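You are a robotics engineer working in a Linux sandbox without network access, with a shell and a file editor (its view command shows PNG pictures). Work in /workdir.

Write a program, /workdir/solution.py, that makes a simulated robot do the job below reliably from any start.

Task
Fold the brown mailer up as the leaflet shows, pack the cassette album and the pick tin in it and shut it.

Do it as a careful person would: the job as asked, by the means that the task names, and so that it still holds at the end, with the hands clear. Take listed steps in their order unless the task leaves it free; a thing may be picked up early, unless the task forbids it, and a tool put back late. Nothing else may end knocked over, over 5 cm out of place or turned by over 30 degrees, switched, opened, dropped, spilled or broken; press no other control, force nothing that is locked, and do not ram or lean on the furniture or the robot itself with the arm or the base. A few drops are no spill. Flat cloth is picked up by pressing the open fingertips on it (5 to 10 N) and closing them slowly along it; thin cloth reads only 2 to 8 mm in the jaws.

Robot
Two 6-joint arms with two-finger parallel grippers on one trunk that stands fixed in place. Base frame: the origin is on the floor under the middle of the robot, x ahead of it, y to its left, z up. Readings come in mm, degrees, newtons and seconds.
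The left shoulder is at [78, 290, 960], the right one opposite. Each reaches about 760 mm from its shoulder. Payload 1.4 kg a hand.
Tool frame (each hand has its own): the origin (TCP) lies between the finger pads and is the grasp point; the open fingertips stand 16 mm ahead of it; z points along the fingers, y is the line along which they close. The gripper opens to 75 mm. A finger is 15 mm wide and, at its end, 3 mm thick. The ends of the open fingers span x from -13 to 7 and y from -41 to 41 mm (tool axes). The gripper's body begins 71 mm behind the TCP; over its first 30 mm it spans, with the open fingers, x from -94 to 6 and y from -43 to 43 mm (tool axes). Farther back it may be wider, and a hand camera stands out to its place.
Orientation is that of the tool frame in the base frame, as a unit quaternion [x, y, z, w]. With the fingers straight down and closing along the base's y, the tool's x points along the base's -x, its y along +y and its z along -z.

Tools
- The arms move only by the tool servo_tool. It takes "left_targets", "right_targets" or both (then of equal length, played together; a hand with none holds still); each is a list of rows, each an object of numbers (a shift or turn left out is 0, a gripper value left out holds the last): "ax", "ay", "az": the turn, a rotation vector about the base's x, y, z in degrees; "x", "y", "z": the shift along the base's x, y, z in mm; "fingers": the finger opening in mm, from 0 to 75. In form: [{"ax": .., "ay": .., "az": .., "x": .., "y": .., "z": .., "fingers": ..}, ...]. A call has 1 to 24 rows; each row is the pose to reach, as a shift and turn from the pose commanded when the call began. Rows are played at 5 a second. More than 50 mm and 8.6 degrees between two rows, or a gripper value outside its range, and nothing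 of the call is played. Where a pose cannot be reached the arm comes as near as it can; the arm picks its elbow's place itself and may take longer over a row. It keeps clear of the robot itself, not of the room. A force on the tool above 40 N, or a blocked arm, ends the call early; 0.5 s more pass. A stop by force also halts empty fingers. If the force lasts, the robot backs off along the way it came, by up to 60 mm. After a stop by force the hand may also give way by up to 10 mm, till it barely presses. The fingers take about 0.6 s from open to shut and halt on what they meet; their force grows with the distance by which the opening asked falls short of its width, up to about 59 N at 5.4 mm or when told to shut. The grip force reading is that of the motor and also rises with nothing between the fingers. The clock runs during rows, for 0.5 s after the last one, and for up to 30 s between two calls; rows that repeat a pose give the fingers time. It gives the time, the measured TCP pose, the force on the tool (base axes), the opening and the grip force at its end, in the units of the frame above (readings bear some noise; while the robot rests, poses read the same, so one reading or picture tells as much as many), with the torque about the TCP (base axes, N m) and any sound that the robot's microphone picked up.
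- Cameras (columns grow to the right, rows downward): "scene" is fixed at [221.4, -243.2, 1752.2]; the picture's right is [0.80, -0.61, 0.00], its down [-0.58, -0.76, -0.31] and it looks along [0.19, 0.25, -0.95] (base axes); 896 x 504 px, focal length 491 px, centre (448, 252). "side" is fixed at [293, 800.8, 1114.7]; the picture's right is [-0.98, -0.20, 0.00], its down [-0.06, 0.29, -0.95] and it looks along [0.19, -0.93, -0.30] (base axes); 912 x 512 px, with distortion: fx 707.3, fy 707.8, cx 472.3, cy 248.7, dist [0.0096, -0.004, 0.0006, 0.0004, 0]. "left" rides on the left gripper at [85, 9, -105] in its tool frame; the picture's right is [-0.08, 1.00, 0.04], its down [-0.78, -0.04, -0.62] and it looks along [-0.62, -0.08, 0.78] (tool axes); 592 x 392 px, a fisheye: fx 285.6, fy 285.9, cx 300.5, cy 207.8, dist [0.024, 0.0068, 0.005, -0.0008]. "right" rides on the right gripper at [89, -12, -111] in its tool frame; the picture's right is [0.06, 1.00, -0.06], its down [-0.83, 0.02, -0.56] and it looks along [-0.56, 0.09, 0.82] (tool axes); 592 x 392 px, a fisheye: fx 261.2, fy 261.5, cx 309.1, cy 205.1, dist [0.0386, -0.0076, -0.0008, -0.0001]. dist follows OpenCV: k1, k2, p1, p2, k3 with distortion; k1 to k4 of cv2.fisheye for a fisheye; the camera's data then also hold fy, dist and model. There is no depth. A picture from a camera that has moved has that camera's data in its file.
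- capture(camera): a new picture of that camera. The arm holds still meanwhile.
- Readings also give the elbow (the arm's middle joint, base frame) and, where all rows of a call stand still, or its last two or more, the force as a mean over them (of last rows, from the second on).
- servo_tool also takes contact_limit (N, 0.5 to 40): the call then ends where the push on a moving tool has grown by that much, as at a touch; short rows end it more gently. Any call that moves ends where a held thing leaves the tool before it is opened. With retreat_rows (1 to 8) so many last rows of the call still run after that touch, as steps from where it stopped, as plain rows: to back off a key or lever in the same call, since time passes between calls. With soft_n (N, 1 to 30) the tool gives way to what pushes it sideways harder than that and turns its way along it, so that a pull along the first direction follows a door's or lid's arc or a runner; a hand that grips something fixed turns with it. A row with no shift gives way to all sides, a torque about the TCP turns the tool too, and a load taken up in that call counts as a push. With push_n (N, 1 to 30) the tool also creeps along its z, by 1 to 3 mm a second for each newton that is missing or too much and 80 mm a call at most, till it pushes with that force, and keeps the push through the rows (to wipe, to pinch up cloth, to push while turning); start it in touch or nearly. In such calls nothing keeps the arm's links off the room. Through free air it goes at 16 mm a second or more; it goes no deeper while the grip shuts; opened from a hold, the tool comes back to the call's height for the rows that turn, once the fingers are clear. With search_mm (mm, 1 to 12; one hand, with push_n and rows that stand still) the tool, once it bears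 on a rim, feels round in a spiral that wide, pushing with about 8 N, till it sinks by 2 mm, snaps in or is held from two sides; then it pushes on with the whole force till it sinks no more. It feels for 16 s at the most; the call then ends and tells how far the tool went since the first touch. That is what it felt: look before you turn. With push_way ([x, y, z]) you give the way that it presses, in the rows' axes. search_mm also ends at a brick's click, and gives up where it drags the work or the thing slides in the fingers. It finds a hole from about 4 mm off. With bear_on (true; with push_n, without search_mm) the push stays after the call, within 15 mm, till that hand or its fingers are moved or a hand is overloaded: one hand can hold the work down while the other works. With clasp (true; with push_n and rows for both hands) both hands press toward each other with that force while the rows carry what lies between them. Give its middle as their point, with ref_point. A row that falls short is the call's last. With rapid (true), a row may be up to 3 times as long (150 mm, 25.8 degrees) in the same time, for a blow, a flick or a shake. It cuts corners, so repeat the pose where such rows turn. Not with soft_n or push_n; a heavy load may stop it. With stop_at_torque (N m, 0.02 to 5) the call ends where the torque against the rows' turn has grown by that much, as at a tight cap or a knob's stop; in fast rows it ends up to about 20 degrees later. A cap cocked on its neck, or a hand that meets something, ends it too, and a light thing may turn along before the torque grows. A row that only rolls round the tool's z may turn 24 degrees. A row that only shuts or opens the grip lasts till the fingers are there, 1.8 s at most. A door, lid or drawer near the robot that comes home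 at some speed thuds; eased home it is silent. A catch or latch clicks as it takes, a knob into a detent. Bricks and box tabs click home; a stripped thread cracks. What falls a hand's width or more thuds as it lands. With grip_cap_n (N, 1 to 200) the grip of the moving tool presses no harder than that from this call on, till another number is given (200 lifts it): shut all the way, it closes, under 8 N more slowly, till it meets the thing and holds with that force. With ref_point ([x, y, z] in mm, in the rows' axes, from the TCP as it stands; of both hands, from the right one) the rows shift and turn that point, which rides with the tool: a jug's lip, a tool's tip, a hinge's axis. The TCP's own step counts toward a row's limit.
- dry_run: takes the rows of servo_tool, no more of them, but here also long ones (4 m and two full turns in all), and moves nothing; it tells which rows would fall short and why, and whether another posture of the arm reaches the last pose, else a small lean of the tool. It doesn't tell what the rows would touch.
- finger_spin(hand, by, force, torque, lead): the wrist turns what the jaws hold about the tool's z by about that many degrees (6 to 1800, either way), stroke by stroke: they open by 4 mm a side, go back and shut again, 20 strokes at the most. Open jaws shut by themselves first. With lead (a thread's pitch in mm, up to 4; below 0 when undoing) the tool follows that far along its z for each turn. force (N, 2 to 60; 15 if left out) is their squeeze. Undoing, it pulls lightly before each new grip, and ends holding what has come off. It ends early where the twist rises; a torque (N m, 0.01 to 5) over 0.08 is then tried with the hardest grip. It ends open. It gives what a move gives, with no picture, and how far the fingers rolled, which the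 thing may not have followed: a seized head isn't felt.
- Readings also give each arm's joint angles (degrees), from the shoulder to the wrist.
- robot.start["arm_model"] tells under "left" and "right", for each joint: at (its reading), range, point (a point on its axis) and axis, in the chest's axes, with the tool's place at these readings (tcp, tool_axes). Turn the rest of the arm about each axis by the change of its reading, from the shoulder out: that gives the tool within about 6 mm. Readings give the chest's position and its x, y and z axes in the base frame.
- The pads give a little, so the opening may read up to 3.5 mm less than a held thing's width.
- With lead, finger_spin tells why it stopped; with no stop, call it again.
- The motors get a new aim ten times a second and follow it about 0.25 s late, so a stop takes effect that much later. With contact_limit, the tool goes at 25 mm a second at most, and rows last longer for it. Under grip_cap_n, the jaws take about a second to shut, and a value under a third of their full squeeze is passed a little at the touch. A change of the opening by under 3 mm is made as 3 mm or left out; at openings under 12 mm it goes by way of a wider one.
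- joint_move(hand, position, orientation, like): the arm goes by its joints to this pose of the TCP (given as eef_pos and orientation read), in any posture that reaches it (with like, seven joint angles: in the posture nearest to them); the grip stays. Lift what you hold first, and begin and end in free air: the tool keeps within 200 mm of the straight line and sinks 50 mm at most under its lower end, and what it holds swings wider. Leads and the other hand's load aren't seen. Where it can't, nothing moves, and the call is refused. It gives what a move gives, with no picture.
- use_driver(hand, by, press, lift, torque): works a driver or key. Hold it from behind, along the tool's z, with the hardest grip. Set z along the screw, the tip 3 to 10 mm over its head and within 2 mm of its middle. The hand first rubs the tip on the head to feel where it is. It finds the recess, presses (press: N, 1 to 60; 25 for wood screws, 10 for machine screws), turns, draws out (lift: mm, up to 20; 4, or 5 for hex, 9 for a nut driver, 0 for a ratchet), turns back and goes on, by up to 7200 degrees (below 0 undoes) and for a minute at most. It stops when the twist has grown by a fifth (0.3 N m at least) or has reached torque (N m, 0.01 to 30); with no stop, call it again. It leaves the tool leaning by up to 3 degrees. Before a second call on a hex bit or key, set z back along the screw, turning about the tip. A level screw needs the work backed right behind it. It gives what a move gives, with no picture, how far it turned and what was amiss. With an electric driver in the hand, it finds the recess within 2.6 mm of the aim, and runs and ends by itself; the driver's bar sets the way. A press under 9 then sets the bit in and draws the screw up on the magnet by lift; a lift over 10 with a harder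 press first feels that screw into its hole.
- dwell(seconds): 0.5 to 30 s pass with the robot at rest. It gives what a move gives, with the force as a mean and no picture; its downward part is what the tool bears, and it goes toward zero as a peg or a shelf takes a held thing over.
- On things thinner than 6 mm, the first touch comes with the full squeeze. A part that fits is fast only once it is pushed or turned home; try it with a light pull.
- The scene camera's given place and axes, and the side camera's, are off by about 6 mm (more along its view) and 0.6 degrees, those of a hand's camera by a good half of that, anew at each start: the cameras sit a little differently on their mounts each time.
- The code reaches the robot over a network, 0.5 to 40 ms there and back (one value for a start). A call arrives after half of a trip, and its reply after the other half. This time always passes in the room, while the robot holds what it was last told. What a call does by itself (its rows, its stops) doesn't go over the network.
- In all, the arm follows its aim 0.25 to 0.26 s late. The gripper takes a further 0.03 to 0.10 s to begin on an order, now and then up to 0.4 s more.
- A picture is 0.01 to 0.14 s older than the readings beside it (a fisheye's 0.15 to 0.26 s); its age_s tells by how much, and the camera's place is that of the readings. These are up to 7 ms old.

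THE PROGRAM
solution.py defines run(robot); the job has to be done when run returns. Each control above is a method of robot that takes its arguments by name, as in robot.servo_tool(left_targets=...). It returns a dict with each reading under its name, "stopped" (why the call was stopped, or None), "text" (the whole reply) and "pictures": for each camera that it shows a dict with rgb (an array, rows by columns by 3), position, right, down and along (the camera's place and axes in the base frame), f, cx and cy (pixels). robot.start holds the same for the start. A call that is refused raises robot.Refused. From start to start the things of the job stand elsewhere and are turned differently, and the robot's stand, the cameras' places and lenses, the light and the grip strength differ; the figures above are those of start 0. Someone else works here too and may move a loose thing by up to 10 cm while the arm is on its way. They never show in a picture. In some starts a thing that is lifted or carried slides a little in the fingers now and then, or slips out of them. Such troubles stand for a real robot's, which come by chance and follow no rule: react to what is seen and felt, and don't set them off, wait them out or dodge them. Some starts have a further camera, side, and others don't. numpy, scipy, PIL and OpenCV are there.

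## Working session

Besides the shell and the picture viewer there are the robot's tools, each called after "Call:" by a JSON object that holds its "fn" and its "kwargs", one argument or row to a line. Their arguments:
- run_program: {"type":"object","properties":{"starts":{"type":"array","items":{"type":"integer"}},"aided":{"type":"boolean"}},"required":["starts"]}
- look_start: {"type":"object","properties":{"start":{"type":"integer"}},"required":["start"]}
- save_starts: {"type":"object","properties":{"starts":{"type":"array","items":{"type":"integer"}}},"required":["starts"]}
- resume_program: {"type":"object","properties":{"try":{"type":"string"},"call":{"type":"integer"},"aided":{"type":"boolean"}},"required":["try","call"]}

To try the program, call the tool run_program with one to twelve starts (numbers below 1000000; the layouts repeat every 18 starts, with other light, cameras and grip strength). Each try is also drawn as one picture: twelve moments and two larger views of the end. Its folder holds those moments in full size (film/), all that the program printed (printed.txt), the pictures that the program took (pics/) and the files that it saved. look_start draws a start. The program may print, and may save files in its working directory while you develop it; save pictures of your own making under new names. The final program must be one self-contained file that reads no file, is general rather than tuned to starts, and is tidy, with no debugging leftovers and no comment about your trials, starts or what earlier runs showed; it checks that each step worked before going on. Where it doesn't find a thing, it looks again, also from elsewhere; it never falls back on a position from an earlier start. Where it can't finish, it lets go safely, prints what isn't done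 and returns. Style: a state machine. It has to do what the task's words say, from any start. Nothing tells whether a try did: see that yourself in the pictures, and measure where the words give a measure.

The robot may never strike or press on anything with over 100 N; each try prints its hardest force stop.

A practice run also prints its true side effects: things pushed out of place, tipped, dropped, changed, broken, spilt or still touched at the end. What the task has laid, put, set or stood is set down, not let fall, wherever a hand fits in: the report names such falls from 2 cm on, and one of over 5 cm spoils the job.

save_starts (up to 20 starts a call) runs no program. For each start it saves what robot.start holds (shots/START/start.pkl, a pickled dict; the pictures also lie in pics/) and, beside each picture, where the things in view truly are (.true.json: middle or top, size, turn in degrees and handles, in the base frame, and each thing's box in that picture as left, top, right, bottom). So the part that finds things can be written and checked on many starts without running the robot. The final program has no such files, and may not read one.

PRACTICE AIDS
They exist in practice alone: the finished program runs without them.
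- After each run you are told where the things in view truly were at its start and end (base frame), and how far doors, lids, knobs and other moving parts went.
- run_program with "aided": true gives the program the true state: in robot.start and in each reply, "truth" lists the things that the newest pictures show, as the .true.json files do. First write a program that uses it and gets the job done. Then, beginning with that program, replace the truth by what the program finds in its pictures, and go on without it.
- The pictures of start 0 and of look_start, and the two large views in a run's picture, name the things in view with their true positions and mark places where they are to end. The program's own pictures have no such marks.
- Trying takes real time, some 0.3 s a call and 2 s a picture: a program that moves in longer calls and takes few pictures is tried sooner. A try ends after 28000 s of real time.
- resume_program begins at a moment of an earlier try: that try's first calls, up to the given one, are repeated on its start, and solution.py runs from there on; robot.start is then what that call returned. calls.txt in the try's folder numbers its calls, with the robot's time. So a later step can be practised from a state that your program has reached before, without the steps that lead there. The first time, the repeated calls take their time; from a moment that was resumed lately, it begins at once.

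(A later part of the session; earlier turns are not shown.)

View /workdir/v/a.png

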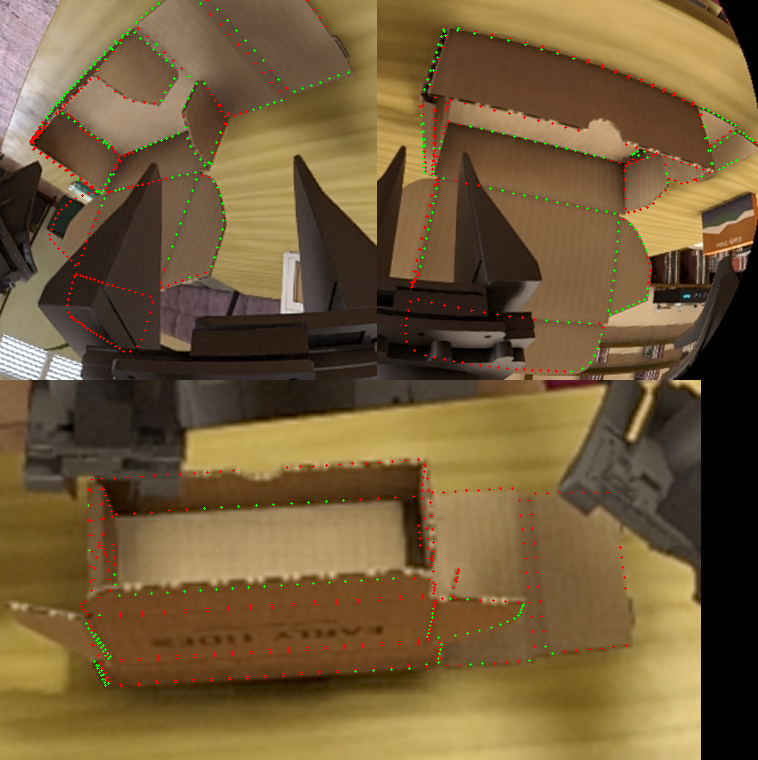

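```bash
cd /workdir && ls && wc -l src/* dev/* 2>/dev/null | tail -40 && cat src/a_geometry.py src/b_model.py
```

```text
__pycache__
dev
pics
rp
runs
shots
solution.py
src
start0
v
   188 src/d_motion.py
   617 src/e_job.py
    90 src/f_machine.py
  1455 dev/armarm.pkl
    15 dev/build.sh
   109 dev/clr.py
    16 dev/ds.py
     9 dev/e1.py
    22 dev/e2.py
    19 dev/e3.py
    11 dev/ed.py
    33 dev/feas.py
     8 dev/fitk.py
    25 dev/fitkin.py
    97 dev/harness.py
     2 dev/last.sh
     3 dev/lg.sh
     3 dev/lgt.sh
   137 dev/lib0.py
     8 dev/mk.sh
    14 dev/mont.py
    12 dev/rect.py
    44 dev/replay.py
    16 dev/sum.py
     5 dev/t1.py
     6 dev/t10.py
    20 dev/t11.py
    13 dev/t12.py
    23 dev/t2.py
     5 dev/t3.py
    31 dev/t4.py
    23 dev/t5.py
    14 dev/t6.py
    21 dev/t7.py
    31 dev/t8.py
    25 dev/t9.py
    25 dev/trk.py
    52 dev/vis0.py
    12 dev/vw.py
  3882 total
import re
from collections import Counter
from enum import Enum

import cv2
import numpy as np
from scipy.spatial.distance import cdist
from scipy.spatial.transform import Rotation

HANDS = ("left", "right")
SIDE = {"left": 1, "right": -1}
OTHER = {"left": "right", "right": "left"}
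UP = np.array([0.0, 0.0, 1.0])


class Failed(Exception):
    """A step did not have the effect that it should have."""


# ---------------------------------------------------------------- geometry

def sin(degrees):
    return np.sin(np.radians(degrees))


def cos(degrees):
    return np.cos(np.radians(degrees))


def atan(y, x):
    return np.degrees(np.arctan2(y, x))


def unit(v):
    v = np.asarray(v, float)
    return v / (np.linalg.norm(v, axis=-1, keepdims=True) + 1e-12)


def rot(axis, degrees):
    c, s = cos(degrees), sin(degrees)
    if axis == "x":
        return np.array([[1, 0, 0], [0, c, -s], [0, s, c]])
    if axis == "y":
        return np.array([[c, 0, s], [0, 1, 0], [-s, 0, c]])
    return np.array([[c, -s, 0], [s, c, 0], [0, 0, 1]])


def turn(vector):
    """The matrix of a rotation vector in degrees."""
    return Rotation.from_rotvec(np.radians(vector)).as_matrix()


def turn_vector(matrix):
    return np.degrees(Rotation.from_matrix(matrix).as_rotvec())


def frame(z, x):
    """Axes with the given z, and an x as near as can be to the given one."""
    z = unit(z)
    x = unit(np.asarray(x, float) - z * np.dot(x, z))
    return np.column_stack([x, np.cross(z, x), z])


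# ---------------------------------------------------------------- the arms

JOINT_RANGE = np.array([[-148, 173], [-88, 118], [2, 175], [-88, 88], [2, 178], [-118, 118]])
STIFFNESS = np.array([330, 350, 330, 17, 16, 10.0])             # N m per radian
FRICTION_LAG = np.array([0.15, 0.27, 0.27, 0.42, 0.45, 0.45])   # degrees
WORK_MIDDLE = np.array([380.0, 0, 780])
WRIST_TO_TCP = np.array([44, 0, 166.9])
UPPER_ARM, FOREARM, WRIST_LINK, ELBOW_BEND = 264.0, 252.24, 73.9, 13.76
FINGER_BALLS = [(0, 2, 9, 7), (-6, 4, -8, 12), (-16, 6, -36, 20)]
BODY_BALLS = [(x, y, -90, 32) for x in (-68, -18) for y in (-20, 20)] + [
    (-60, 0, -62, 26), (-44, 0, -130, 32), (88, 0, -112, 28), (40, 0, -132, 15)]


def forward(side, q):
    """TCP, tool axes, and each joint's point and axis."""
    point, axes = np.array([60.0, side * 300, 960]), np.eye(3)
    chain = (("z", -side, 0, (20, 0, 0)), ("y", 1, 0, (0, 0, UPPER_ARM)), ("y", 1, 0, (-60, 0, 245)),
             ("y", 1, 0, (0, 0, WRIST_LINK)), ("x", -side, 90, (0, 0, 0)), ("z", -side, 0, WRIST_TO_TCP))
    points, spins = [], []
    for angle, (axis, sign, zero, link) in zip(q, chain):
        points.append(point)
        spins.append(sign * axes[:, "xyz".index(axis)])
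        axes = axes @ rot(axis, sign * (angle - zero))
        point = point + axes @ link
    return point, axes, np.array(points), np.array(spins)


def inverse(side, tcp, axes):
    """Joint angles for a tool pose, and how far the nearest limit is."""
    wrist = tcp - axes @ WRIST_TO_TCP - [60, side * 300, 960]
    yaw = atan(wrist[1], wrist[0])
    rest = rot("z", -yaw) @ axes
    pitch = atan(rest[0, 2], rest[2, 2]) % 360
    rest = rot("y", -pitch) @ rest
    swing = atan(-rest[1, 2], rest[2, 2])
    rest = rot("x", -swing) @ rest
    out = np.hypot(wrist[0], wrist[1]) - 20 - WRIST_LINK * sin(pitch)
    up = wrist[2] - WRIST_LINK * cos(pitch)
    span = np.hypot(out, up)
    elbow = np.degrees(np.arccos(np.clip(
        (span ** 2 - UPPER_ARM ** 2 - FOREARM ** 2) / (2 * UPPER_ARM * FOREARM), -1, 1)))
    shoulder = atan(out, up) - atan(FOREARM * sin(elbow), UPPER_ARM + FOREARM * cos(elbow))
    q = np.array([-side * yaw, shoulder, elbow + ELBOW_BEND, pitch - shoulder - elbow - ELBOW_BEND,
                  90 - side * swing, -side * atan(rest[1, 0], rest[0, 0])])
    return q, min(np.min(q - JOINT_RANGE[:, 0]), np.min(JOINT_RANGE[:, 1] - q), UPPER_ARM + FOREARM - span)


def levers(side, q, at):
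    """How a point of the tool moves with each joint, in metres per radian."""
    tcp, axes, points, spins = forward(side, q)
    return np.cross(spins, tcp + axes @ at - points) / 1000


def beam_clearance(side, q):
    """How far camera, hand and wrist are from the beam that carries the arms."""
    tcp, axes, points, _ = forward(side, q)
    balls = np.array([tcp + axes @ [95, 0, -123], tcp + axes @ [-64, 0, -39], points[3], points[4]])
    beyond = np.maximum([balls[:, 0] - 135, np.abs(balls[:, 2] - 823) - 24], 0)
    return np.min(np.hypot(*beyond) - [42, 104, 82, 62])


def between(side, first, last, share):
    """Joint angles on the straight way of the TCP from one posture to another, and how far the nearest limit is."""
    start, end = forward(side, first)[0], forward(side, last)[0]
    return inverse(side, start + share * (end - start), forward(side, first + share * (last - first))[1])


def joint_error(hand, q, values):
    """By how much the joints differ from their readings: an offset, and sag under the arm's weight."""
    error = values[hand + " joints"]
    return error[:6] - 5 * error[6:12] * levers(SIDE[hand], q, (0, 0, -100))[:, 2]


def true_pose(hand, readings, values):
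    """Where the tool truly is at these joint readings."""
    shift, lean = values[hand + " joints"][12:15], turn(values[hand + " joints"][15:])
    tcp, axes = forward(SIDE[hand], readings + joint_error(hand, readings, values))[:2]
    return WORK_MIDDLE + shift + lean @ (tcp - WORK_MIDDLE), lean @ axes


def readings_for(hand, tcp, axes, values):
    """The joint readings at which the tool truly has this pose, and how far the nearest limit is."""
    shift, lean = values[hand + " joints"][12:15], turn(values[hand + " joints"][15:])
    q, margin = inverse(SIDE[hand], WORK_MIDDLE + (tcp - WORK_MIDDLE - shift) @ lean, lean.T @ axes)
    return q - joint_error(hand, q, values), min(margin, beam_clearance(SIDE[hand], q) / 2)


def hand_balls(hand, readings, opening, values, load=0):
    """Middles and radii of balls that fill the fingers, the hand with its camera, the wrist, and a load so long."""
    tcp, axes = true_pose(hand, readings, values)
    read, _, points, spins = forward(SIDE[hand], readings)
    balls = np.array([(x, s * (opening / 2 + y), z, r) for x, y, z, r in FINGER_BALLS for s in (-1, 1)] + BODY_BALLS
                     + [(s * load / 4, 0, 15 + load / 12, load / 3) for s in (-1, 1) if load])
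    wrist = tcp - read + [points[3], points[4], points[4] + 70 * spins[4], 0.75 * points[3] + 0.25 * points[2]]
    return np.vstack([tcp + balls[:, :3] @ axes.T, wrist]), np.append(balls[:, 3], [42, 38, 38, 40])


# ---------------------------------------------------------------- the mailer
# Its own axes: u from the front wall toward the lid, v to the left, z up from the table.

CARD = 3.0
RIM = 6.6
CUT, SLOT, BEND, CREASE, UNSEEN = range(5)      # kinds of line; a bend is a folded crease seen from outside


class Panel:
    """A panel of the flat blank. Its outline begins and ends on its crease."""

    def __init__(self, parent, outline, bare=()):
        self.parent = parent
        self.outline = np.array(outline, float)
        self.bare = bare
        along = unit(self.outline[-1] - self.outline[0])
        away = self.outline.mean(0) - self.outline[0]
        self.out = np.append(unit(away - along * (away @ along)), 0)
        self.axis = np.cross(self.out, UP)
        self.pivot = np.append((self.outline[0] + self.outline[-1]) / 2, CARD / 2)


def cut_blank(size):
    """The panels of a blank with this half length, half width and wall height."""
    a, b, h = size
    ear, top, wing = a - 3.3, b + h - 1, a - 11
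    ear_end, lid_end, rim, end = ear + 0.92 * b, top + 2 * b - 5, a + h + RIM, a + 2 * h + 2.5
    flap = 0.83 * h
    tuck = [(lid_end, wing - 2), (lid_end + 0.6 * flap, wing - 2), (lid_end + 0.88 * flap, wing - 7.5),
            (lid_end + flap, wing - 20)]
    panels = {
        "base": Panel(None, [(-b, a), (b, a), (b, -a), (-b, -a)], (0, 1, 2)),
        "front": Panel("base", [(-b, ear), (-top, ear), (-top, 12), (-top, -12), (-top, -ear), (-b, -ear)], (0, 2, 4)),
        "back": Panel("base", [(b, ear), (top, ear), (top, -ear), (b, -ear)], (0, 1, 2)),
        "lid": Panel("back", [(top, wing), (lid_end, wing), (lid_end, -wing), (top, -wing)], (0, 1, 2)),
        "tuck": Panel("lid", tuck + [(u, -v) for u, v in tuck[::-1]]),
    }
    ear_shape = np.array([(b + 3, ear), (b + 3, ear_end - 4), (b + 7, ear_end), (b + 0.68 * h, ear_end),
                          (top - 3.5, ear + 0.55 * b), (top - 2, ear)])
    wing_shape = np.array([(top + 3, wing), (top + 0.1 * h, wing + 0.26 * flap), (top + 0.25 * h, wing + 0.54 * flap),
                           (top + 0.49 * h, wing + 0.79 * flap), (top + 0.83 * h, wing + flap),
                           (lid_end - 0.45 * h, wing + flap), (lid_end - 0.14 * h, wing)])
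    outer_shape = np.array([(-b - 1.5, a), (-b - 1.5, a + h), (b + 1.5, a + h), (b + 1.5, a)])
    rim_shape = np.array([(2.5 - b, a + h), (2.5 - b, rim), (b - 2.5, rim), (b - 2.5, a + h)])
    inner_shape = np.array([(2.5 - b, rim), (5 - b, end), (12 - 0.52 * b, end), (0.52 * b - 12, end),
                            (b - 5, end), (b - 2.5, rim)])
    for hand, s in SIDE.items():
        panels[hand + " front ear"] = Panel("front", ear_shape * [-1, s])
        panels[hand + " back ear"] = Panel("back", ear_shape * [1, s])
        panels[hand + " wing"] = Panel("lid", wing_shape * [1, s])
        panels[hand + " outer"] = Panel("base", outer_shape * [1, s], (1,))
        panels[hand + " rim"] = Panel(hand + " outer", rim_shape * [1, s], (0, 1, 2))
        panels[hand + " inner"] = Panel(hand + " rim", inner_shape * [1, s], (1, 3))
    return panels


USUAL_SIZE = np.array([96.0, 59.0, 57.5])
USUAL_BLANK = cut_blank(USUAL_SIZE)
FOLDS = list(USUAL_BLANK)[1:]

# The creases that move together, and the angles that they pass through as the mailer is folded.
COURSES = {("back",): [0, 95], ("front",): [0, 100], ("lid",): [-25, 92], ("tuck",): [0, 100]}
for side in HANDS:
    COURSES[side + " outer", side + " rim", side + " inner"] = [
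        (0, 0, 0), (2, 45, 2), (46, 42, 0), (52, 57, 58), (62, 70, 85), (90, 80, 99)]
    COURSES.update({(f"{side} {name}",): [-10, 100] for name in ("back ear", "front ear", "wing")})


def place_panels(values):
    """The panels, and for each the turn and shift that take it from the flat blank into the room."""
    panels = cut_blank(values["size"])
    places = {"base": (rot("z", values["place"][2]), np.append(values["place"][:2], values["table"]))}
    for name in FOLDS:
        panel = panels[name]
        axes, origin = places[panel.parent]
        folded = axes @ turn(panel.axis * values[name])
        places[name] = (folded, origin + (axes - folded) @ panel.pivot)
    return panels, places


def mailer_lines(values):
    """Points along the mailer's lines: place, outward way, face normal, kind and panel."""
    panels, places = place_panels(values)
    a, b, _ = values["size"]
    points, outward, normals, kinds, owners = [], [], [], [], []
    for number, (name, panel) in enumerate(panels.items()):
        corners, usual = panel.outline, USUAL_BLANK[name].outline
        lines = [(corners[i], corners[i + 1], CUT, np.hypot(*(usual[i] - usual[i + 1])) // 7)
                 for i in range(len(corners) - 1) if i not in panel.bare]
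        if panel.parent:
            lines += [(corners[-1], corners[0], kind, np.hypot(*(usual[0] - usual[-1])) // 10) for kind in (CREASE, BEND)]
        else:
            lines += [(np.array([u - 9, v]), np.array([u + 9, v]), SLOT, 4)
                      for u in (-0.52 * b, 0.52 * b) for v in (RIM - a, a - RIM)]
        axes, origin = places[name]
        for start, end, kind, count in lines:
            count = int(count)
            way = end - start
            out = np.array([way[1], -way[0]]) / np.hypot(*way)
            out *= np.sign(out @ (start - corners.mean(0)))
            flat = start + np.outer((np.arange(count) + 0.5) / max(count, 1), way)
            ways = axes @ turn(-panel.axis * values[name] / 2) if kind == BEND else axes
            points.append(origin + flat @ axes[:, :2].T + (axes - ways * (kind == BEND))[:, 2] * CARD / 2)
            outward += [axes[:, :2] @ out] * count
            normals += [axes[:, 2]] * count
            kinds += [UNSEEN if kind == BEND and values[name] < 35 else kind] * count
            owners += [number] * count
    return np.vstack(points), np.array(outward), np.array(normals), np.array(kinds), np.array(owners)


def hidden_by_mailer(values, eye, points):
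    """Which points have a panel between them and the eye."""
    panels, places = place_panels(values)
    hidden = np.zeros(len(points), bool)
    for name, panel in panels.items():
        axes, origin = places[name]
        start, way = (points - origin) @ axes, unit(eye - points) @ axes
        depth = CARD / 2 - start[:, 2]
        distance = depth / (way[:, 2] + 1e-9)
        hit = (start + way * distance[:, None])[:, None, :2] - panel.outline
        sides = unit(np.roll(panel.outline, -1, 0) - panel.outline)
        inside = hit[..., 0] * sides[:, 1] - hit[..., 1] * sides[:, 0]
        hidden |= (distance > 0) & (np.abs(depth) > 1) & ((inside.min(1) > -1) | (inside.max(1) < 1))
    return hidden


# ---------------------------------------------------------------- the things to pack

THINGS = {"cassette": (110.0, 17, 70), "tin": (60.0, 40, 16)}      # usual length, width and height


def block_lines(values, name):
    """Points along the edges of a thing's block: place, the way along the edge, and the normals of its two faces."""
    (x, y, yaw), size = values[name], values[name + " size"]
    axes, rows = rot("z", yaw).T, []
    for k, count in enumerate(np.array(THINGS[name]) // 6):
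        along, one, other = np.roll(np.eye(3), -k, 0)
        rows += [(share * along + s * one + t * other, along, s * one, t * other)
                 for share in np.linspace(-0.75, 0.75, int(count)) for s in (-1, 1) for t in (-1, 1)]
    points, *ways = np.swapaxes(rows, 0, 1)
    return [(points + UP) * size / 2 @ axes + np.append([x, y], values["table"]), *(way @ axes for way in ways)]
```

```bash
cd /workdir && cat src/c_vision.py
```

```text
# ---------------------------------------------------------------- pictures

DIRECTIONS = 8
MODES = 14
LEVEL = (np.zeros(3, np.float32), np.eye(3, dtype=np.float32))
FINGER_APEX = np.array([5.6, 1.6, 14.3])


def sample(image, pixels):
    pixels = np.asarray(pixels, np.float32)
    return cv2.remap(image, pixels[..., 0], pixels[..., 1], cv2.INTER_LINEAR, borderValue=0)


class View:
    """One picture with its lens. `joints` is given for a camera that rides on a hand."""

    def __init__(self, camera, picture, joints=None):
        self.camera, self.lens, self.joints = camera, picture, joints
        self.name = f"view {id(self)}"
        self.eye = np.array(picture["position"], float)
        self.axes = frame(picture["along"], picture["right"])
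        if joints is not None:
            tcp, axes = forward(SIDE[camera], joints)[:2]
            self.eye, self.axes = (self.eye - tcp) @ axes, axes.T @ self.axes
        rgb = cv2.GaussianBlur(picture["rgb"].astype(np.float32), (0, 0), 0.7)
        self.colour = np.log(rgb + 6) @ np.float32([[0.4, 2, 0], [0.45, -2, -1.5], [0.15, 0, 1.5]])
        self.colour[..., 1:] = cv2.GaussianBlur(self.colour[..., 1:], (0, 0), 1.0)
        light = cv2.morphologyEx(rgb.max(2), cv2.MORPH_CLOSE, np.ones((9, 9)))
        self.maps = {}
        self.lit = cv2.erode((light > 0.35 * np.percentile(light, 75)).astype(np.float32), np.ones((5, 5)))

    def pose(self, values):
        """Where the camera truly is."""
        mount = values[self.camera + " camera"]
        eye, axes = self.eye + self.axes @ mount[:3], self.axes @ turn(mount[3:])
        if self.joints is None:
            return eye, axes
        tcp, tool = true_pose(self.camera, self.joints + values.get(self.name, 0), values)
        return tcp + tool @ eye, tool @ axes

    def project(self, pose, points):
        x, y, z = np.moveaxis((points - pose[0]) @ pose[1], -1, 0)
        lens, k = self.lens, self.lens.get("dist")
        if lens.get("model") == "fisheye":
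            radius = np.hypot(x, y) + 1e-9
            angle = np.arctan2(radius, z)
            scale = angle * np.polyval([k[3], k[2], k[1], k[0], 1], np.minimum(angle, 1.5) ** 2) / radius
            x, y = x * scale, y * scale
        else:
            x, y = x / np.maximum(z, 1), y / np.maximum(z, 1)
            if k is not None:
                r = np.minimum(x * x + y * y, 2)
                scale = np.polyval([k[4], k[1], k[0], 1], r)
                x, y = (x * scale + 2 * k[2] * x * y + k[3] * (r + 2 * x * x),
                        y * scale + 2 * k[3] * x * y + k[2] * (r + 2 * y * y))
        return np.stack([lens["f"] * x + lens["cx"], lens.get("fy", lens["f"]) * y + lens["cy"]], -1)

    def edge_maps(self, radius):
        """For each direction: how much more edge there is within the radius than round about."""
        if radius not in self.maps:
            gx, gy = (cv2.Sobel(self.colour, cv2.CV_32F, i, 1 - i, scale=1 / 8) for i in (1, 0))
            angles = np.arange(DIRECTIONS, dtype=np.float32) * 180 / DIRECTIONS
            slopes = [np.linalg.norm(gx * cos(angle) + gy * sin(angle), axis=2) for angle in angles]
            disc = cv2.getStructuringElement(cv2.MORPH_ELLIPSE, (2 * radius + 1,) * 2)
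            self.maps[radius] = np.zeros((DIRECTIONS, *self.lit.shape), np.float32)
            for i, along in enumerate(slopes):
                edge = np.maximum(slopes[i - DIRECTIONS // 2] - 1.5 * along - 0.006, 0)
                edge = cv2.GaussianBlur(cv2.dilate(edge / (edge + 0.03) * self.lit, disc), (0, 0), 0.5 + radius / 2)
                self.maps[radius][i, 1:-1, 1:-1] = (edge - cv2.blur(edge, (31 + 4 * radius,) * 2) * self.lit)[1:-1, 1:-1]
        return self.maps[radius]

    def edge_scores(self, radius, pose, points, tangents):
        maps, pixels = self.edge_maps(radius), self.project(pose, points)
        way = self.project(pose, points + tangents) - pixels
        direction = np.rint(np.arctan2(way[..., 1], way[..., 0]) * DIRECTIONS / np.pi).astype(int) % DIRECTIONS
        column, row = np.moveaxis(np.clip(np.rint(pixels), 0, np.array(maps.shape[:0:-1]) - 1).astype(int), -1, 0)
        return maps[direction, row, column]

    def match(self, values, lines, reach):
        """Finds the mailer's lines within reach of where they should be: numbers, pixels, normals."""
        pose = self.pose(values)
        points, outward, normals, kinds, _ = lines
        pixels = self.project(pose, points)
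        along = unit(self.project(pose, points + np.cross(normals, outward)) - pixels)
        across = along[:, ::-1] * [1, -1]
        scale = ((self.project(pose, points + outward) - pixels) * across).sum(1)
        across *= np.sign(scale)[:, None]
        half = np.abs(((self.project(pose, points + normals * CARD / 2) - pixels) * across).sum(1))
        dark = np.where(kinds == CUT, (((pose[0] - points) * outward).sum(1) > 0) & (half > 0.3), kinds != BEND)
        half = np.where(kinds == CUT, half, 2 * np.abs(scale) * (kinds != BEND))[:, None]
        steps = np.arange(-reach - 1, reach + 1.5, 0.5)

        def read(image, offset):
            spots = pixels[:, None] + (steps + offset)[..., None] * across[:, None]
            return np.mean([sample(image, spots + k * along[:, None]) for k in (-3, -1, 1, 3)], 0)

        inside, outside = read(self.colour, -half - 1.5), read(self.colour, half + 1.5)
        middle = (read(self.colour, -half / 2) + read(self.colour, half / 2))[..., 0] / 2
        ridge = np.minimum(inside, outside)[..., 0] * 0.6 + (inside + outside)[..., 0] * 0.2 - middle
        step = np.linalg.norm(read(self.colour, half + 1) - read(self.colour, half - 1), axis=2) - 0.03
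        strength = np.where(dark[:, None], ridge, step)
        liking = np.maximum(strength, 0) * np.exp(-0.7 * (steps / reach) ** 2)
        peaks = (strength[:, 1:-1] >= strength[:, :-2]) & (strength[:, 1:-1] > strength[:, 2:])
        i, k = np.arange(len(points)), (liking[:, 1:-1] * peaks).argmax(1) + 1
        before, best, after = strength[i, k - 1], strength[i, k], strength[i, k + 1]
        offset = steps[k] + 0.25 * (before - after) / (before - 2 * best + after - 1e-9)
        good = peaks[i, k - 1] & (best > 0.025) & (read(self.lit, 0 * half)[i, k] > 0.99)
        good &= (kinds != UNSEEN) & ~hidden_by_mailer(values, pose[0], points)
        if good.any():
            tint = inside[i, k, 1:]
            good &= np.linalg.norm(tint - np.median(tint[good], 0), axis=1) < 0.35
        return i[good], (pixels + across * offset[:, None])[good], across[good]

    def fingertips(self, opening):
        """The pixels of the two fingertips, which stand dark against the card."""
        light = cv2.resize(self.colour[..., 0], None, fx=4, fy=4, interpolation=cv2.INTER_CUBIC)
        found = []
        for s in (-1, 1):
            apex = FINGER_APEX * [1, s, 1] + [0, s * opening / 2, 0]
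            pixel, root = self.project((self.eye, self.axes), np.array([apex, apex - [5, 0, 15]]))
            left, top = (4 * pixel - 100).astype(int)
            patch = light[top:top + 240, left:left + 200]
            dark = patch < np.log(np.exp(np.percentile(patch, [4, 60])).mean())
            _, labels, stats, _ = cv2.connectedComponentsWithStats(dark.astype(np.uint8))
            spots = (np.argwhere(labels == 1 + stats[1:, 4].argmax())[:, ::-1] + [left, top] - 1.5) / 4
            height = spots @ unit(pixel - root)
            found.append(spots[height > height.max() - 1.5].mean(0))
        return np.array(found)


class Belief:
    """What is known of the arms, the cameras and the mailer: named values with their covariance."""

    def __init__(self):
        self.values, self.cov = {}, np.zeros((0, 0))
        self.random = np.random.default_rng(0)
        self.set("place", [375, 0, 0], [70, 100, 20])
        self.set("table", 740, 12)
        self.set("size", USUAL_SIZE, [5, 4, 3])
        for name in FOLDS:
            self.set(name, 0, 0)
        for camera in ("scene", "side"):
            self.set(camera + " camera", np.zeros(6), [6, 6, 12, 0.6, 0.6, 0.6])
        for hand in HANDS:
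            self.set(hand + " camera", np.zeros(6), [4, 4, 6, 0.4, 0.4, 0.4])
            self.set(hand + " joints", [0] * 6 + [0, 0.25, 0, 0.6, 1, 0.4] + [0] * 6,
                     [0.8, 0.8, 0.8, 2.5, 2.5, 3] + [0, 0.2, 0.3, 0.5, 0.5, 0.5] + [10, 6, 5, 0.4, 0.5, 0])

    def __getitem__(self, name):
        value = self.values[name]
        return value[0] if len(value) == 1 else value

    def slots(self, *names):
        owners = np.array([name for name, value in self.values.items() for _ in value])
        return np.concatenate([np.flatnonzero(owners == name) for name in names])

    def drop(self, name):
        if name in self.values:
            slots = self.slots(name)
            self.cov = np.delete(np.delete(self.cov, slots, 0), slots, 1)
            del self.values[name]

    def set(self, name, value, spread):
        self.drop(name)
        self.values[name] = np.array(value, float, ndmin=1)
        self.cov = np.pad(self.cov, (0, len(self.values[name])))
        self.doubt(name, spread)

    def doubt(self, name, spread):
        slots = self.slots(name)
        self.cov[slots, slots] += np.square(spread)

    def spread(self, name):
        return np.sqrt(np.diag(self.cov)[self.slots(name)])

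    def moved(self, change):
        ends = np.cumsum([len(value) for value in self.values.values()])
        return {name: value + change[end - len(value):end] for (name, value), end in zip(self.values.items(), ends)}

    def slopes(self, function, names):
        """A function's value, and its derivatives by those of the named values that are in doubt."""
        value = function(self.values)
        slopes = np.zeros(value.shape + (len(self.cov),))
        for slot in self.slots(*names):
            if self.cov[slot, slot] > 0:
                slopes[..., slot] = (function(self.moved(0.01 * (np.arange(len(self.cov)) == slot))) - value) / 0.01
        return value, slopes

    def seen_from(self, view, points, slopes):
        """Points of the room and their derivatives, in a camera's axes."""
        names = [name for name in (view.camera + " camera", view.camera + " joints", view.name) if name in self.values]
        pose, pose_slopes = self.slopes(lambda values: np.vstack(view.pose(values)), names)
        return ((points - pose[0]) @ pose[1:],
                pose[1:].T @ (slopes - pose_slopes[0]) + np.tensordot(points - pose[0], pose_slopes[1:], 1))

    def weigh(self, slopes, misses, noise, done):
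        """The change that best explains the misses, outliers apart, and the covariance after it."""
        change = np.zeros(len(self.cov))
        for _ in range(5):
            weighted = slopes.T / (4 * (noise ** 2 + (misses - slopes @ change) ** 2))
            cov = np.linalg.solve(np.eye(len(change)) + self.cov @ (weighted @ slopes), self.cov)
            change = cov @ (weighted @ (misses + slopes @ done)) - done
        return change, (cov + cov.T) / 2

    def learn_fingertips(self, view, opening):
        def pixels(values):
            mount = values[view.camera + " camera"]
            tips = np.array([FINGER_APEX * [1, s, 1] + [0, s * opening / 2, 0] for s in (-1, 1)])
            return view.project((view.eye + view.axes @ mount[:3], view.axes @ turn(mount[3:])), tips).ravel()

        expected, slopes = self.slopes(pixels, [view.camera + " camera"])
        misses = view.fingertips(opening).ravel() - expected
        if np.abs(misses[:2] - misses[2:]).max() < 14:
            gain = self.cov @ slopes.T @ np.linalg.inv(slopes @ self.cov @ slopes.T + np.eye(4))
            self.values, self.cov = self.moved(gain @ misses), self.cov - gain @ slopes @ self.cov

    def search(self, views, radii, count=2500):
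        """Tries many states drawn from the belief, ever more closely, and takes the one that fits the edges best."""
        strengths, ways = np.linalg.eigh(self.cov)
        root = ways * np.sqrt(np.maximum(strengths, 0))
        _, outward, normals, kinds, _ = mailer_lines(self.values)
        points, point_slopes = self.slopes(lambda values: mailer_lines(values)[0], SHAPE)
        sights, angular = [], []
        for view in views:
            eye, axes = view.pose(self.values)
            use = (kinds <= BEND) & ~hidden_by_mailer(self.values, eye, points) & (unit(points - eye) @ axes[:, 2] > 0.4)
            seen, slopes = self.seen_from(view, points[use], point_slopes[use])
            sights.append((view, seen.astype(np.float32), slopes @ root, (np.cross(normals, outward)[use] @ axes).astype(np.float32)))
            angular.append(np.cross(slopes @ root, (seen / (seen ** 2).sum(1)[:, None])[..., None], axis=1) * view.lens["f"])
        angular = np.vstack(angular)
        modes = np.linalg.eigh(np.tensordot(angular, angular, ((0, 1), (0, 1))))[1][:, -MODES:]
        sizes = np.sqrt(np.percentile(((angular @ modes) ** 2).sum(1), 95, axis=0)) + 1e-9
        draws = self.random.normal(size=(count, MODES)) * 1.2 * np.minimum(1, sizes / radii[0])
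        for radius in np.repeat(radii, 2):
            draws[-1] = 0
            scores = sum(view.edge_scores(radius, LEVEL, seen + np.tensordot(draws, slopes @ modes, (1, 2)).astype(np.float32), tangents).sum(1)
                         for view, seen, slopes, tangents in sights)
            best = draws[np.argsort(0.15 * (draws ** 2).sum(1) - scores)[:30]]
            jitter = self.random.normal(size=(600, MODES)) * np.minimum(0.4, 0.6 * radius / sizes)
            draws = np.vstack([best, np.repeat(best, 20, 0) + jitter])
        change = root @ modes @ best[0]
        self.values = self.moved(change)
        return change

    def refine(self, views, reaches, done=0):
        """Fits all values to the lines in the views. Gives the numbers of the points that agree, view by view."""
        done = done + np.zeros(len(self.cov))
        for reach in reaches:
            lines = mailer_lines(self.values)
            points, point_slopes = self.slopes(lambda values: mailer_lines(values)[0], SHAPE)
            slopes, misses, agreeing = [], [], []
            for view in views:
                numbers, pixels, across = view.match(self.values, lines, reach)
                seen, seen_slopes = self.seen_from(view, points[numbers], point_slopes[numbers])
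                expected = view.project(LEVEL, seen)
                lens = ((view.project(LEVEL, seen[:, None] + 0.01 * np.eye(3)) - expected[:, None]) * across[:, None]).sum(2)
                slopes.append(np.einsum("ij,ijk->ik", lens / 0.01, seen_slopes))
                misses.append(((pixels - expected) * across).sum(1))
                agreeing.append(numbers[np.abs(misses[-1]) < 1.2])
            change, cov = self.weigh(np.vstack(slopes), np.concatenate(misses), max(0.6, reach / 5), done)
            self.values, done = self.moved(change), done + change
        self.cov = cov
        return agreeing

    def copy(self):
        other = Belief()
        other.values, other.cov = dict(self.values), self.cov.copy()
        return other

    def find_mailer(self, view):
        """Looks for the mailer all over the table. Gives how many of its points agree with the view."""
        trials = []
        for yaw in range(-36, 37, 18):
            trial = self.copy()
            trial.set("place", [375, 0, yaw], [70, 100, 8])
            trials.append((len(trial.refine([view], (5, 3, 2, 2), trial.search([view], (5, 3, 2), 6000))[0]), trial))
        count, best = max(trials, key=lambda pair: pair[0])
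        self.values, self.cov = best.values, best.cov
        return count

    def scan(self, views, names):
        """Tries these creases all along their course, and takes other angles for them if those fit clearly better."""
        def fitness(angles):
            values = {**self.values, **dict(zip(names, np.array(angles)[:, None]))}
            points, outward, normals, kinds, _ = mailer_lines(values)
            points, tangents = points[kinds <= BEND], np.cross(normals, outward)[kinds <= BEND]
            return sum(view.edge_scores(2 if view.joints is None else 4, pose, points, tangents)[
                       ~hidden_by_mailer(values, pose[0], points)].sum() for view, pose in zip(views, poses))

        poses, keys = [view.pose(self.values) for view in views], np.reshape(COURSES[names], (-1, len(names)))
        step, now = 1.5 if names[0] in ("back", "lid") else 4, np.array([self[name] for name in names])
        course = np.vstack([np.linspace(a, b, int(np.abs(b - a).max() / step) + 1) for a, b in zip(keys, keys[1:])] + [now])
        scores = np.array([fitness(angles) for angles in course])
        near = np.abs(course - now).max(1) < 3 * step
        self.last_scan = (course, scores)
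        if scores[~near].max() < scores[near].max() + 1.5:
            return False
        for name, angle in zip(names, course[scores.argmax()]):
            self.set(name, angle, 2 * step)
        return True

    def track(self, views, courses):
        """Follows the mailer from where it should be. Gives the share of its lines in view that agree."""
        for view in views:
            if view.joints is not None:
                self.set(view.name, np.zeros(6), PLAY)
        for _ in range(3):
            cov = self.cov
            agreeing = self.refine(views, (6, 3, 2), self.search(views, (8, 4, 2)))
            cov, self.cov = self.cov, cov
            if not [names for names in courses if self.scan(views, names)]:
                self.cov = cov
                break
        for view in views:
            self.drop(view.name)
        return agreeing


SHAPE = ["place", "table", "size"] + FOLDS
PLAY = [0.12, 0.12, 0.15, 0.25, 0.25, 0.25]
```

```bash
cd /workdir && cat src/d_motion.py src/f_machine.py
```

```text
# ---------------------------------------------------------------- moving

TIP = np.array([2.0, 0, 15.5])      # between the fingertips, in the tool's axes
NARROW, WIDE = 3, 75                # finger openings
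ROW_KEYS = ("x", "y", "z", "ax", "ay", "az", "fingers")


def pointing(ahead=0, inward=0, roll=0):
    """Axes of the left tool. It points down, leaning ahead (u) and inward (-v) by these angles. At roll 0 the
    fingers close along v with the camera in front; at roll 90 they close along u with the camera outside."""
    return rot("y", -ahead) @ rot("x", -inward) @ rot("z", -roll) @ np.diag([-1.0, 1, -1])


class Way:
    """A waypoint in the mailer's axes, written for the left hand; the right hand takes its mirror image.
    `finger` (-1, 1) puts that fingertip, not the middle, at the point; `force` is what the hand presses with."""

    def __init__(self, point, axes, opening=NARROW, finger=0, force=(0, 0, 0)):
        self.axes, self.opening, self.force = axes, opening, np.array(force, float)
        self.contact = TIP + [0, finger * opening / 2, 0]
        self.tip = np.array(point, float) + axes @ (TIP - self.contact)

    def shifted(self, u=0, v=0, z=0):
        return Way(self.tip + [u, v, z], self.axes, self.opening)

    def back(self, distance):
        return self.shifted(*(-distance * self.axes[:, 2]))

    def pressing(self, u=0, v=0, z=0):
        return Way(self.tip, self.axes, self.opening, force=(u, v, z))


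def route_length(ways):
    return np.linalg.norm(np.diff([way.tip for way in ways], axis=0), axis=1).sum()


def mirror(hand):
    return np.diag([1.0, SIDE[hand], 1])


class Arms:
    """Plays waypoints on the arms, making up for their errors, their softness and their friction."""

    def __init__(self, robot, belief):
        self.robot, self.belief, self.readings = robot, belief, robot.start
        self.sent, self.aim, self.bend, self.lead, self.opening = {}, {}, {}, {}, {}
        self.halted, self.sounds = False, ""
        for hand in HANDS:
            self.start_afresh(hand)

    def start_afresh(self, hand):
        self.sent[hand] = self.aim[hand] = self.joints(hand)
        self.bend[hand] = self.lead[hand] = np.zeros(6)
        self.opening[hand] = float(np.clip(self.gap(hand), 0, WIDE))

    def command(self, hand):
        return self.aim[hand] + self.lead[hand] + self.bend[hand]

    def joints(self, hand):
        axes = Rotation.from_quat(self.readings[hand + "_orientation"]).as_matrix()
        return inverse(SIDE[hand], np.array(self.readings[hand + "_eef_pos"]), axes)[0]

    def mailer_axes(self, hand):
        x, y, yaw = self.belief["place"]
        return np.array([x, y, self.belief["table"]]), rot("z", yaw) @ mirror(hand)

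    def from_room(self, hand, point, axes):
        origin, mailer = self.mailer_axes(hand)
        return (point - origin) @ mailer, mailer.T @ axes @ mirror(hand)

    def tip(self, hand):
        """Where the fingertips and the tool's axes are, in the mailer's axes."""
        tcp, axes = true_pose(hand, self.joints(hand), self.belief.values)
        return self.from_room(hand, tcp + axes @ TIP, axes)

    def gap(self, hand):
        return self.readings[hand + "_finger_gap"]

    def force(self, hand):
        force = self.readings.get(hand + "_mean force", self.readings[hand + "_wrist_force"])
        return np.array(force) @ self.mailer_axes(hand)[1]

    def solve(self, hand, way):
        origin, mailer = self.mailer_axes(hand)
        tcp = origin + mailer @ (way.tip - way.axes @ TIP)
        return readings_for(hand, tcp, mailer @ way.axes @ mirror(hand), self.belief.values)

    def margin(self, hand, ways):
        return min(self.solve(hand, way)[1] for way in ways)

    def apart(self, ways):
        """The room between the two hands, each at its waypoint."""
        (one, radii), (other, sizes) = (hand_balls(hand, self.solve(hand, way)[0], way.opening, self.belief.values)
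                                        for hand, way in ways.items())
        return (cdist(one, other) - radii[:, None] - sizes).min()

    def crowding(self, hand, ways, obstacles, load):
        """How badly a route comes near these points, the other hand and the ends of the arm's reach."""
        side, other, values, total = SIDE[hand], OTHER[hand], self.belief.values, 0
        middles, sizes = hand_balls(other, self.joints(other), self.opening[other], values)
        obstacles, sizes = np.vstack([middles, obstacles]), np.pad(sizes + 10, (0, len(obstacles)))
        postures = [self.solve(hand, way)[0] for way in ways]
        for start, end, first, last in zip(ways, ways[1:], postures, postures[1:]):
            length = np.linalg.norm(end.tip - start.tip) + np.abs(last - first).max()
            count = int(length / 20) + 1
            for share in (np.arange(count) + 0.5) / count:
                q, margin = between(side, first, last, share)
                balls, radii = hand_balls(hand, q, start.opening + share * (end.opening - start.opening), values, load)
                room = min((cdist(balls, obstacles) - radii[:, None] - sizes).min() - 20, 10 * (margin - 3), beam_clearance(side, q))
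                total += length / count * (1 + min(room, 0) ** 2 / 10)
        return total

    def stretch(self, hand, way):
        """The straight stretch from the present aim to a waypoint: its length, its turn, and a function along it."""
        side, first, last = SIDE[hand], self.aim[hand], self.solve(hand, way)[0]
        torques = levers(side, last, mirror(hand) @ way.contact) @ self.mailer_axes(hand)[1] @ way.force
        bends = self.bend[hand], np.degrees(torques / STIFFNESS)
        openings = self.opening[hand], way.opening
        poses = [forward(side, first + share * (last - first))[:2] for share in np.linspace(0, 1, 5)]
        swing = 4 * max(np.linalg.norm(turn_vector(a[1].T @ b[1])) for a, b in zip(poses, poses[1:]))

        def advance(share):
            q = between(side, first, last, share)[0]
            self.lead[hand] = np.clip(self.lead[hand] + 2 * (q - self.aim[hand]), -FRICTION_LAG, FRICTION_LAG)
            self.aim[hand], self.bend[hand] = q, bends[0] + share * (bends[1] - bends[0])
            self.opening[hand] = openings[0] + share * (openings[1] - openings[0])
            return self.command(hand), self.opening[hand]

        length = max(np.linalg.norm(poses[-1][0] - poses[0][0]), 3 * np.abs(bends[1] - bends[0]).max(),
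                     abs(openings[1] - openings[0]) / 2)
        return length, swing + np.linalg.norm(bends[1] - bends[0]), advance

    def move(self, paths, step=35, hold=0):
        """Goes through each hand's waypoints, by `step` mm a row at most, then stands for `hold` rows."""
        rows = {hand: [] for hand in paths}
        for i in range(max(map(len, paths.values()))):
            stretches = {hand: self.stretch(hand, path[min(i, len(path) - 1)]) for hand, path in paths.items()}
            count = int(max(max(length / step, swing / 6.5) for length, swing, _ in stretches.values())) + 1
            for hand, (_, _, advance) in stretches.items():
                rows[hand] += [advance((k + 1) / count) for k in range(count)]
        rows = {hand: row + row[-1:] * hold for hand, row in rows.items()}
        while any(rows.values()):
            lead_in = (1 / 3, 2 / 3) if self.halted else ()
            rows = {hand: [(self.sent[hand] + share * (row[0][0] - self.sent[hand]), row[0][1]) for share in lead_in] + row
                    for hand, row in rows.items()}
            played = max(self.play({hand: row[:24] for hand, row in rows.items()}), len(lead_in) + 1)
            rows = {hand: row[played + self.halted:] if len(row) > played + hold * self.halted else [] for hand, row in rows.items()}

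    def settle(self, hand):
        """Takes the pose of the free, resting arm for the one that it was sent to, so that the next move makes up the rest."""
        self.aim[hand] = self.joints(hand)
        self.sent[hand] = self.aim[hand] + self.lead[hand]

    def grip(self, hand, opening, force=200):
        self.opening[hand] = opening
        self.play({hand: [(self.command(hand), opening)] * 3}, grip_cap_n=force)
        return self.gap(hand)

    def play(self, rows, **options):
        """Plays rows of joint angles and openings in one call. Gives how many of them were played."""
        targets, count, before = {}, len(next(iter(rows.values()))), dict(self.sent)
        for hand in HANDS:
            start, start_axes = forward(SIDE[hand], self.sent[hand])[:2]
            for q, opening in rows.get(hand, [(self.command(hand), 0)] * count * self.halted):
                tcp, axes = forward(SIDE[hand], q)[:2]
                numbers = [*(tcp - start), *turn_vector(axes @ start_axes.T)] + [min(max(opening, 0), WIDE)] * (hand in rows)
                targets.setdefault(hand + "_targets", []).append(dict(zip(ROW_KEYS, map(float, numbers))))
                self.sent[hand] = q
        try:
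            self.readings = self.robot.servo_tool(**targets, **options)
        except self.robot.Refused as refusal:
            self.sent = before
            raise Failed(f"a move was refused: {refusal}")
        stop, short = self.readings["stopped"], re.search(r"out of reach.*?row (\d+)", self.readings["text"])
        self.halted, self.sounds = bool(stop or short), self.sounds + (self.readings.get("heard") or "")
        if stop:
            self.sent = {hand: self.joints(hand) for hand in HANDS}
            if "left the tool" in stop:
                return int(re.search(r"row (\d+)", stop + " row 24")[1])
            for hand in rows:
                self.start_afresh(hand)
            raise Failed(f"a move was stopped: {stop}")
        if short:
            self.sent.update({hand: self.joints(hand) + self.lead[hand] + self.bend[hand] for hand in rows})
            return int(short[1])
        return count

    # ------------------------------------------------------------ the state machine

    def next_state(self):
        """The first step whose result is not there, by what was last seen, and what it is to be done to."""
        fold = self.belief
        if self.work_place is None:
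            return State.SURVEY, ()
        for name in THINGS:
            if len(self.locked) < 2 and self.in_the_way(name):
                return State.SET_ASIDE, (name,)
        if fold["front"] < 33:
            if fold["back"] < 15 and fold["right wing"] < 15:
                return State.HOOK_WING, ()
            if fold["back"] < 15 or not self.in_place(1.2):
                return State.LIFT_LID, ()
            return State.FOLD_BACK if fold["back"] < 60 else State.RAISE_FRONT, ()
        if fold["front"] < 72 and not self.locked:
            return State.FOLD_FRONT, ()
        for hand in HANDS:
            for ear, state in (("back", State.FOLD_BACK_EAR), ("front", State.FOLD_FRONT_EAR)):
                if fold[f"{hand} {ear} ear"] < 65 and fold[hand + " outer"] < 25:
                    return state, (hand,)
        for hand in HANDS[::-1]:
            if hand not in self.locked:
                if sum(self.side_angles(hand)) < 11:
                    return State.HOOK_SIDE, (hand,)
                return State.RAISE_SIDE if fold[hand + " outer"] < 30 else State.LOCK_SIDE, (hand,)
        for name in THINGS:
            if name not in self.packed:
                return State.PACK, (name,)
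        if fold["lid"] < 30:
            for hand in HANDS[::-1]:
                if fold[hand + " wing"] < 78:
                    return State.FOLD_WING, (hand,)
            if fold["tuck"] < 35:
                return State.BEND_TUCK, ("left",)
        if fold["lid"] < 87:
            return State.SHUT_LID if fold["lid"] < 60 else State.PRESS_LID, ("left",)
        return State.DONE, ()

    def recover(self):
        for hand in HANDS:
            self.let_go(hand, max(self.arms.opening[hand], 32 * bool(self.held[hand])), 45)
        for hand in HANDS:
            self.step_aside(hand)
        self.check(HANDS, {})

    def run(self):
        tries = Counter()
        while True:
            state, arguments = self.next_state()
            tries[state, arguments] += 1
            if state is State.DONE or tries[state, arguments] > TRIES:
                break
            try:
                getattr(self, state.name.lower())(*arguments)
            except Failed as failure:
                print(f"While trying to {state.value.format(*arguments)}: {failure}")
                self.recover()
        for hand in HANDS:
            self.release(hand)


class State(Enum):
    SURVEY = "find the mailer, the cassette and the tin"
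    SET_ASIDE = "move the {} out of the way"
    HOOK_WING = "get a wing of the lid off the table"
    LIFT_LID = "lift the lid"
    FOLD_BACK = "fold up the back wall"
    RAISE_FRONT = "get the front wall off the table"
    FOLD_FRONT = "fold up the front wall"
    FOLD_BACK_EAR = "fold in the {} back ear"
    FOLD_FRONT_EAR = "fold in the {} front ear"
    HOOK_SIDE = "get the {} side flap off the table"
    RAISE_SIDE = "fold up the {} side wall"
    LOCK_SIDE = "roll the {} side wall into its slots"
    PACK = "pack the {}"
    FOLD_WING = "fold in the lid's {} wing"
    BEND_TUCK = "fold the tuck flap"
    SHUT_LID = "shut the lid"
    PRESS_LID = "press the lid home"
    DONE = "done"


TRIES = 3


def run(robot):
    Job(robot).run()
```

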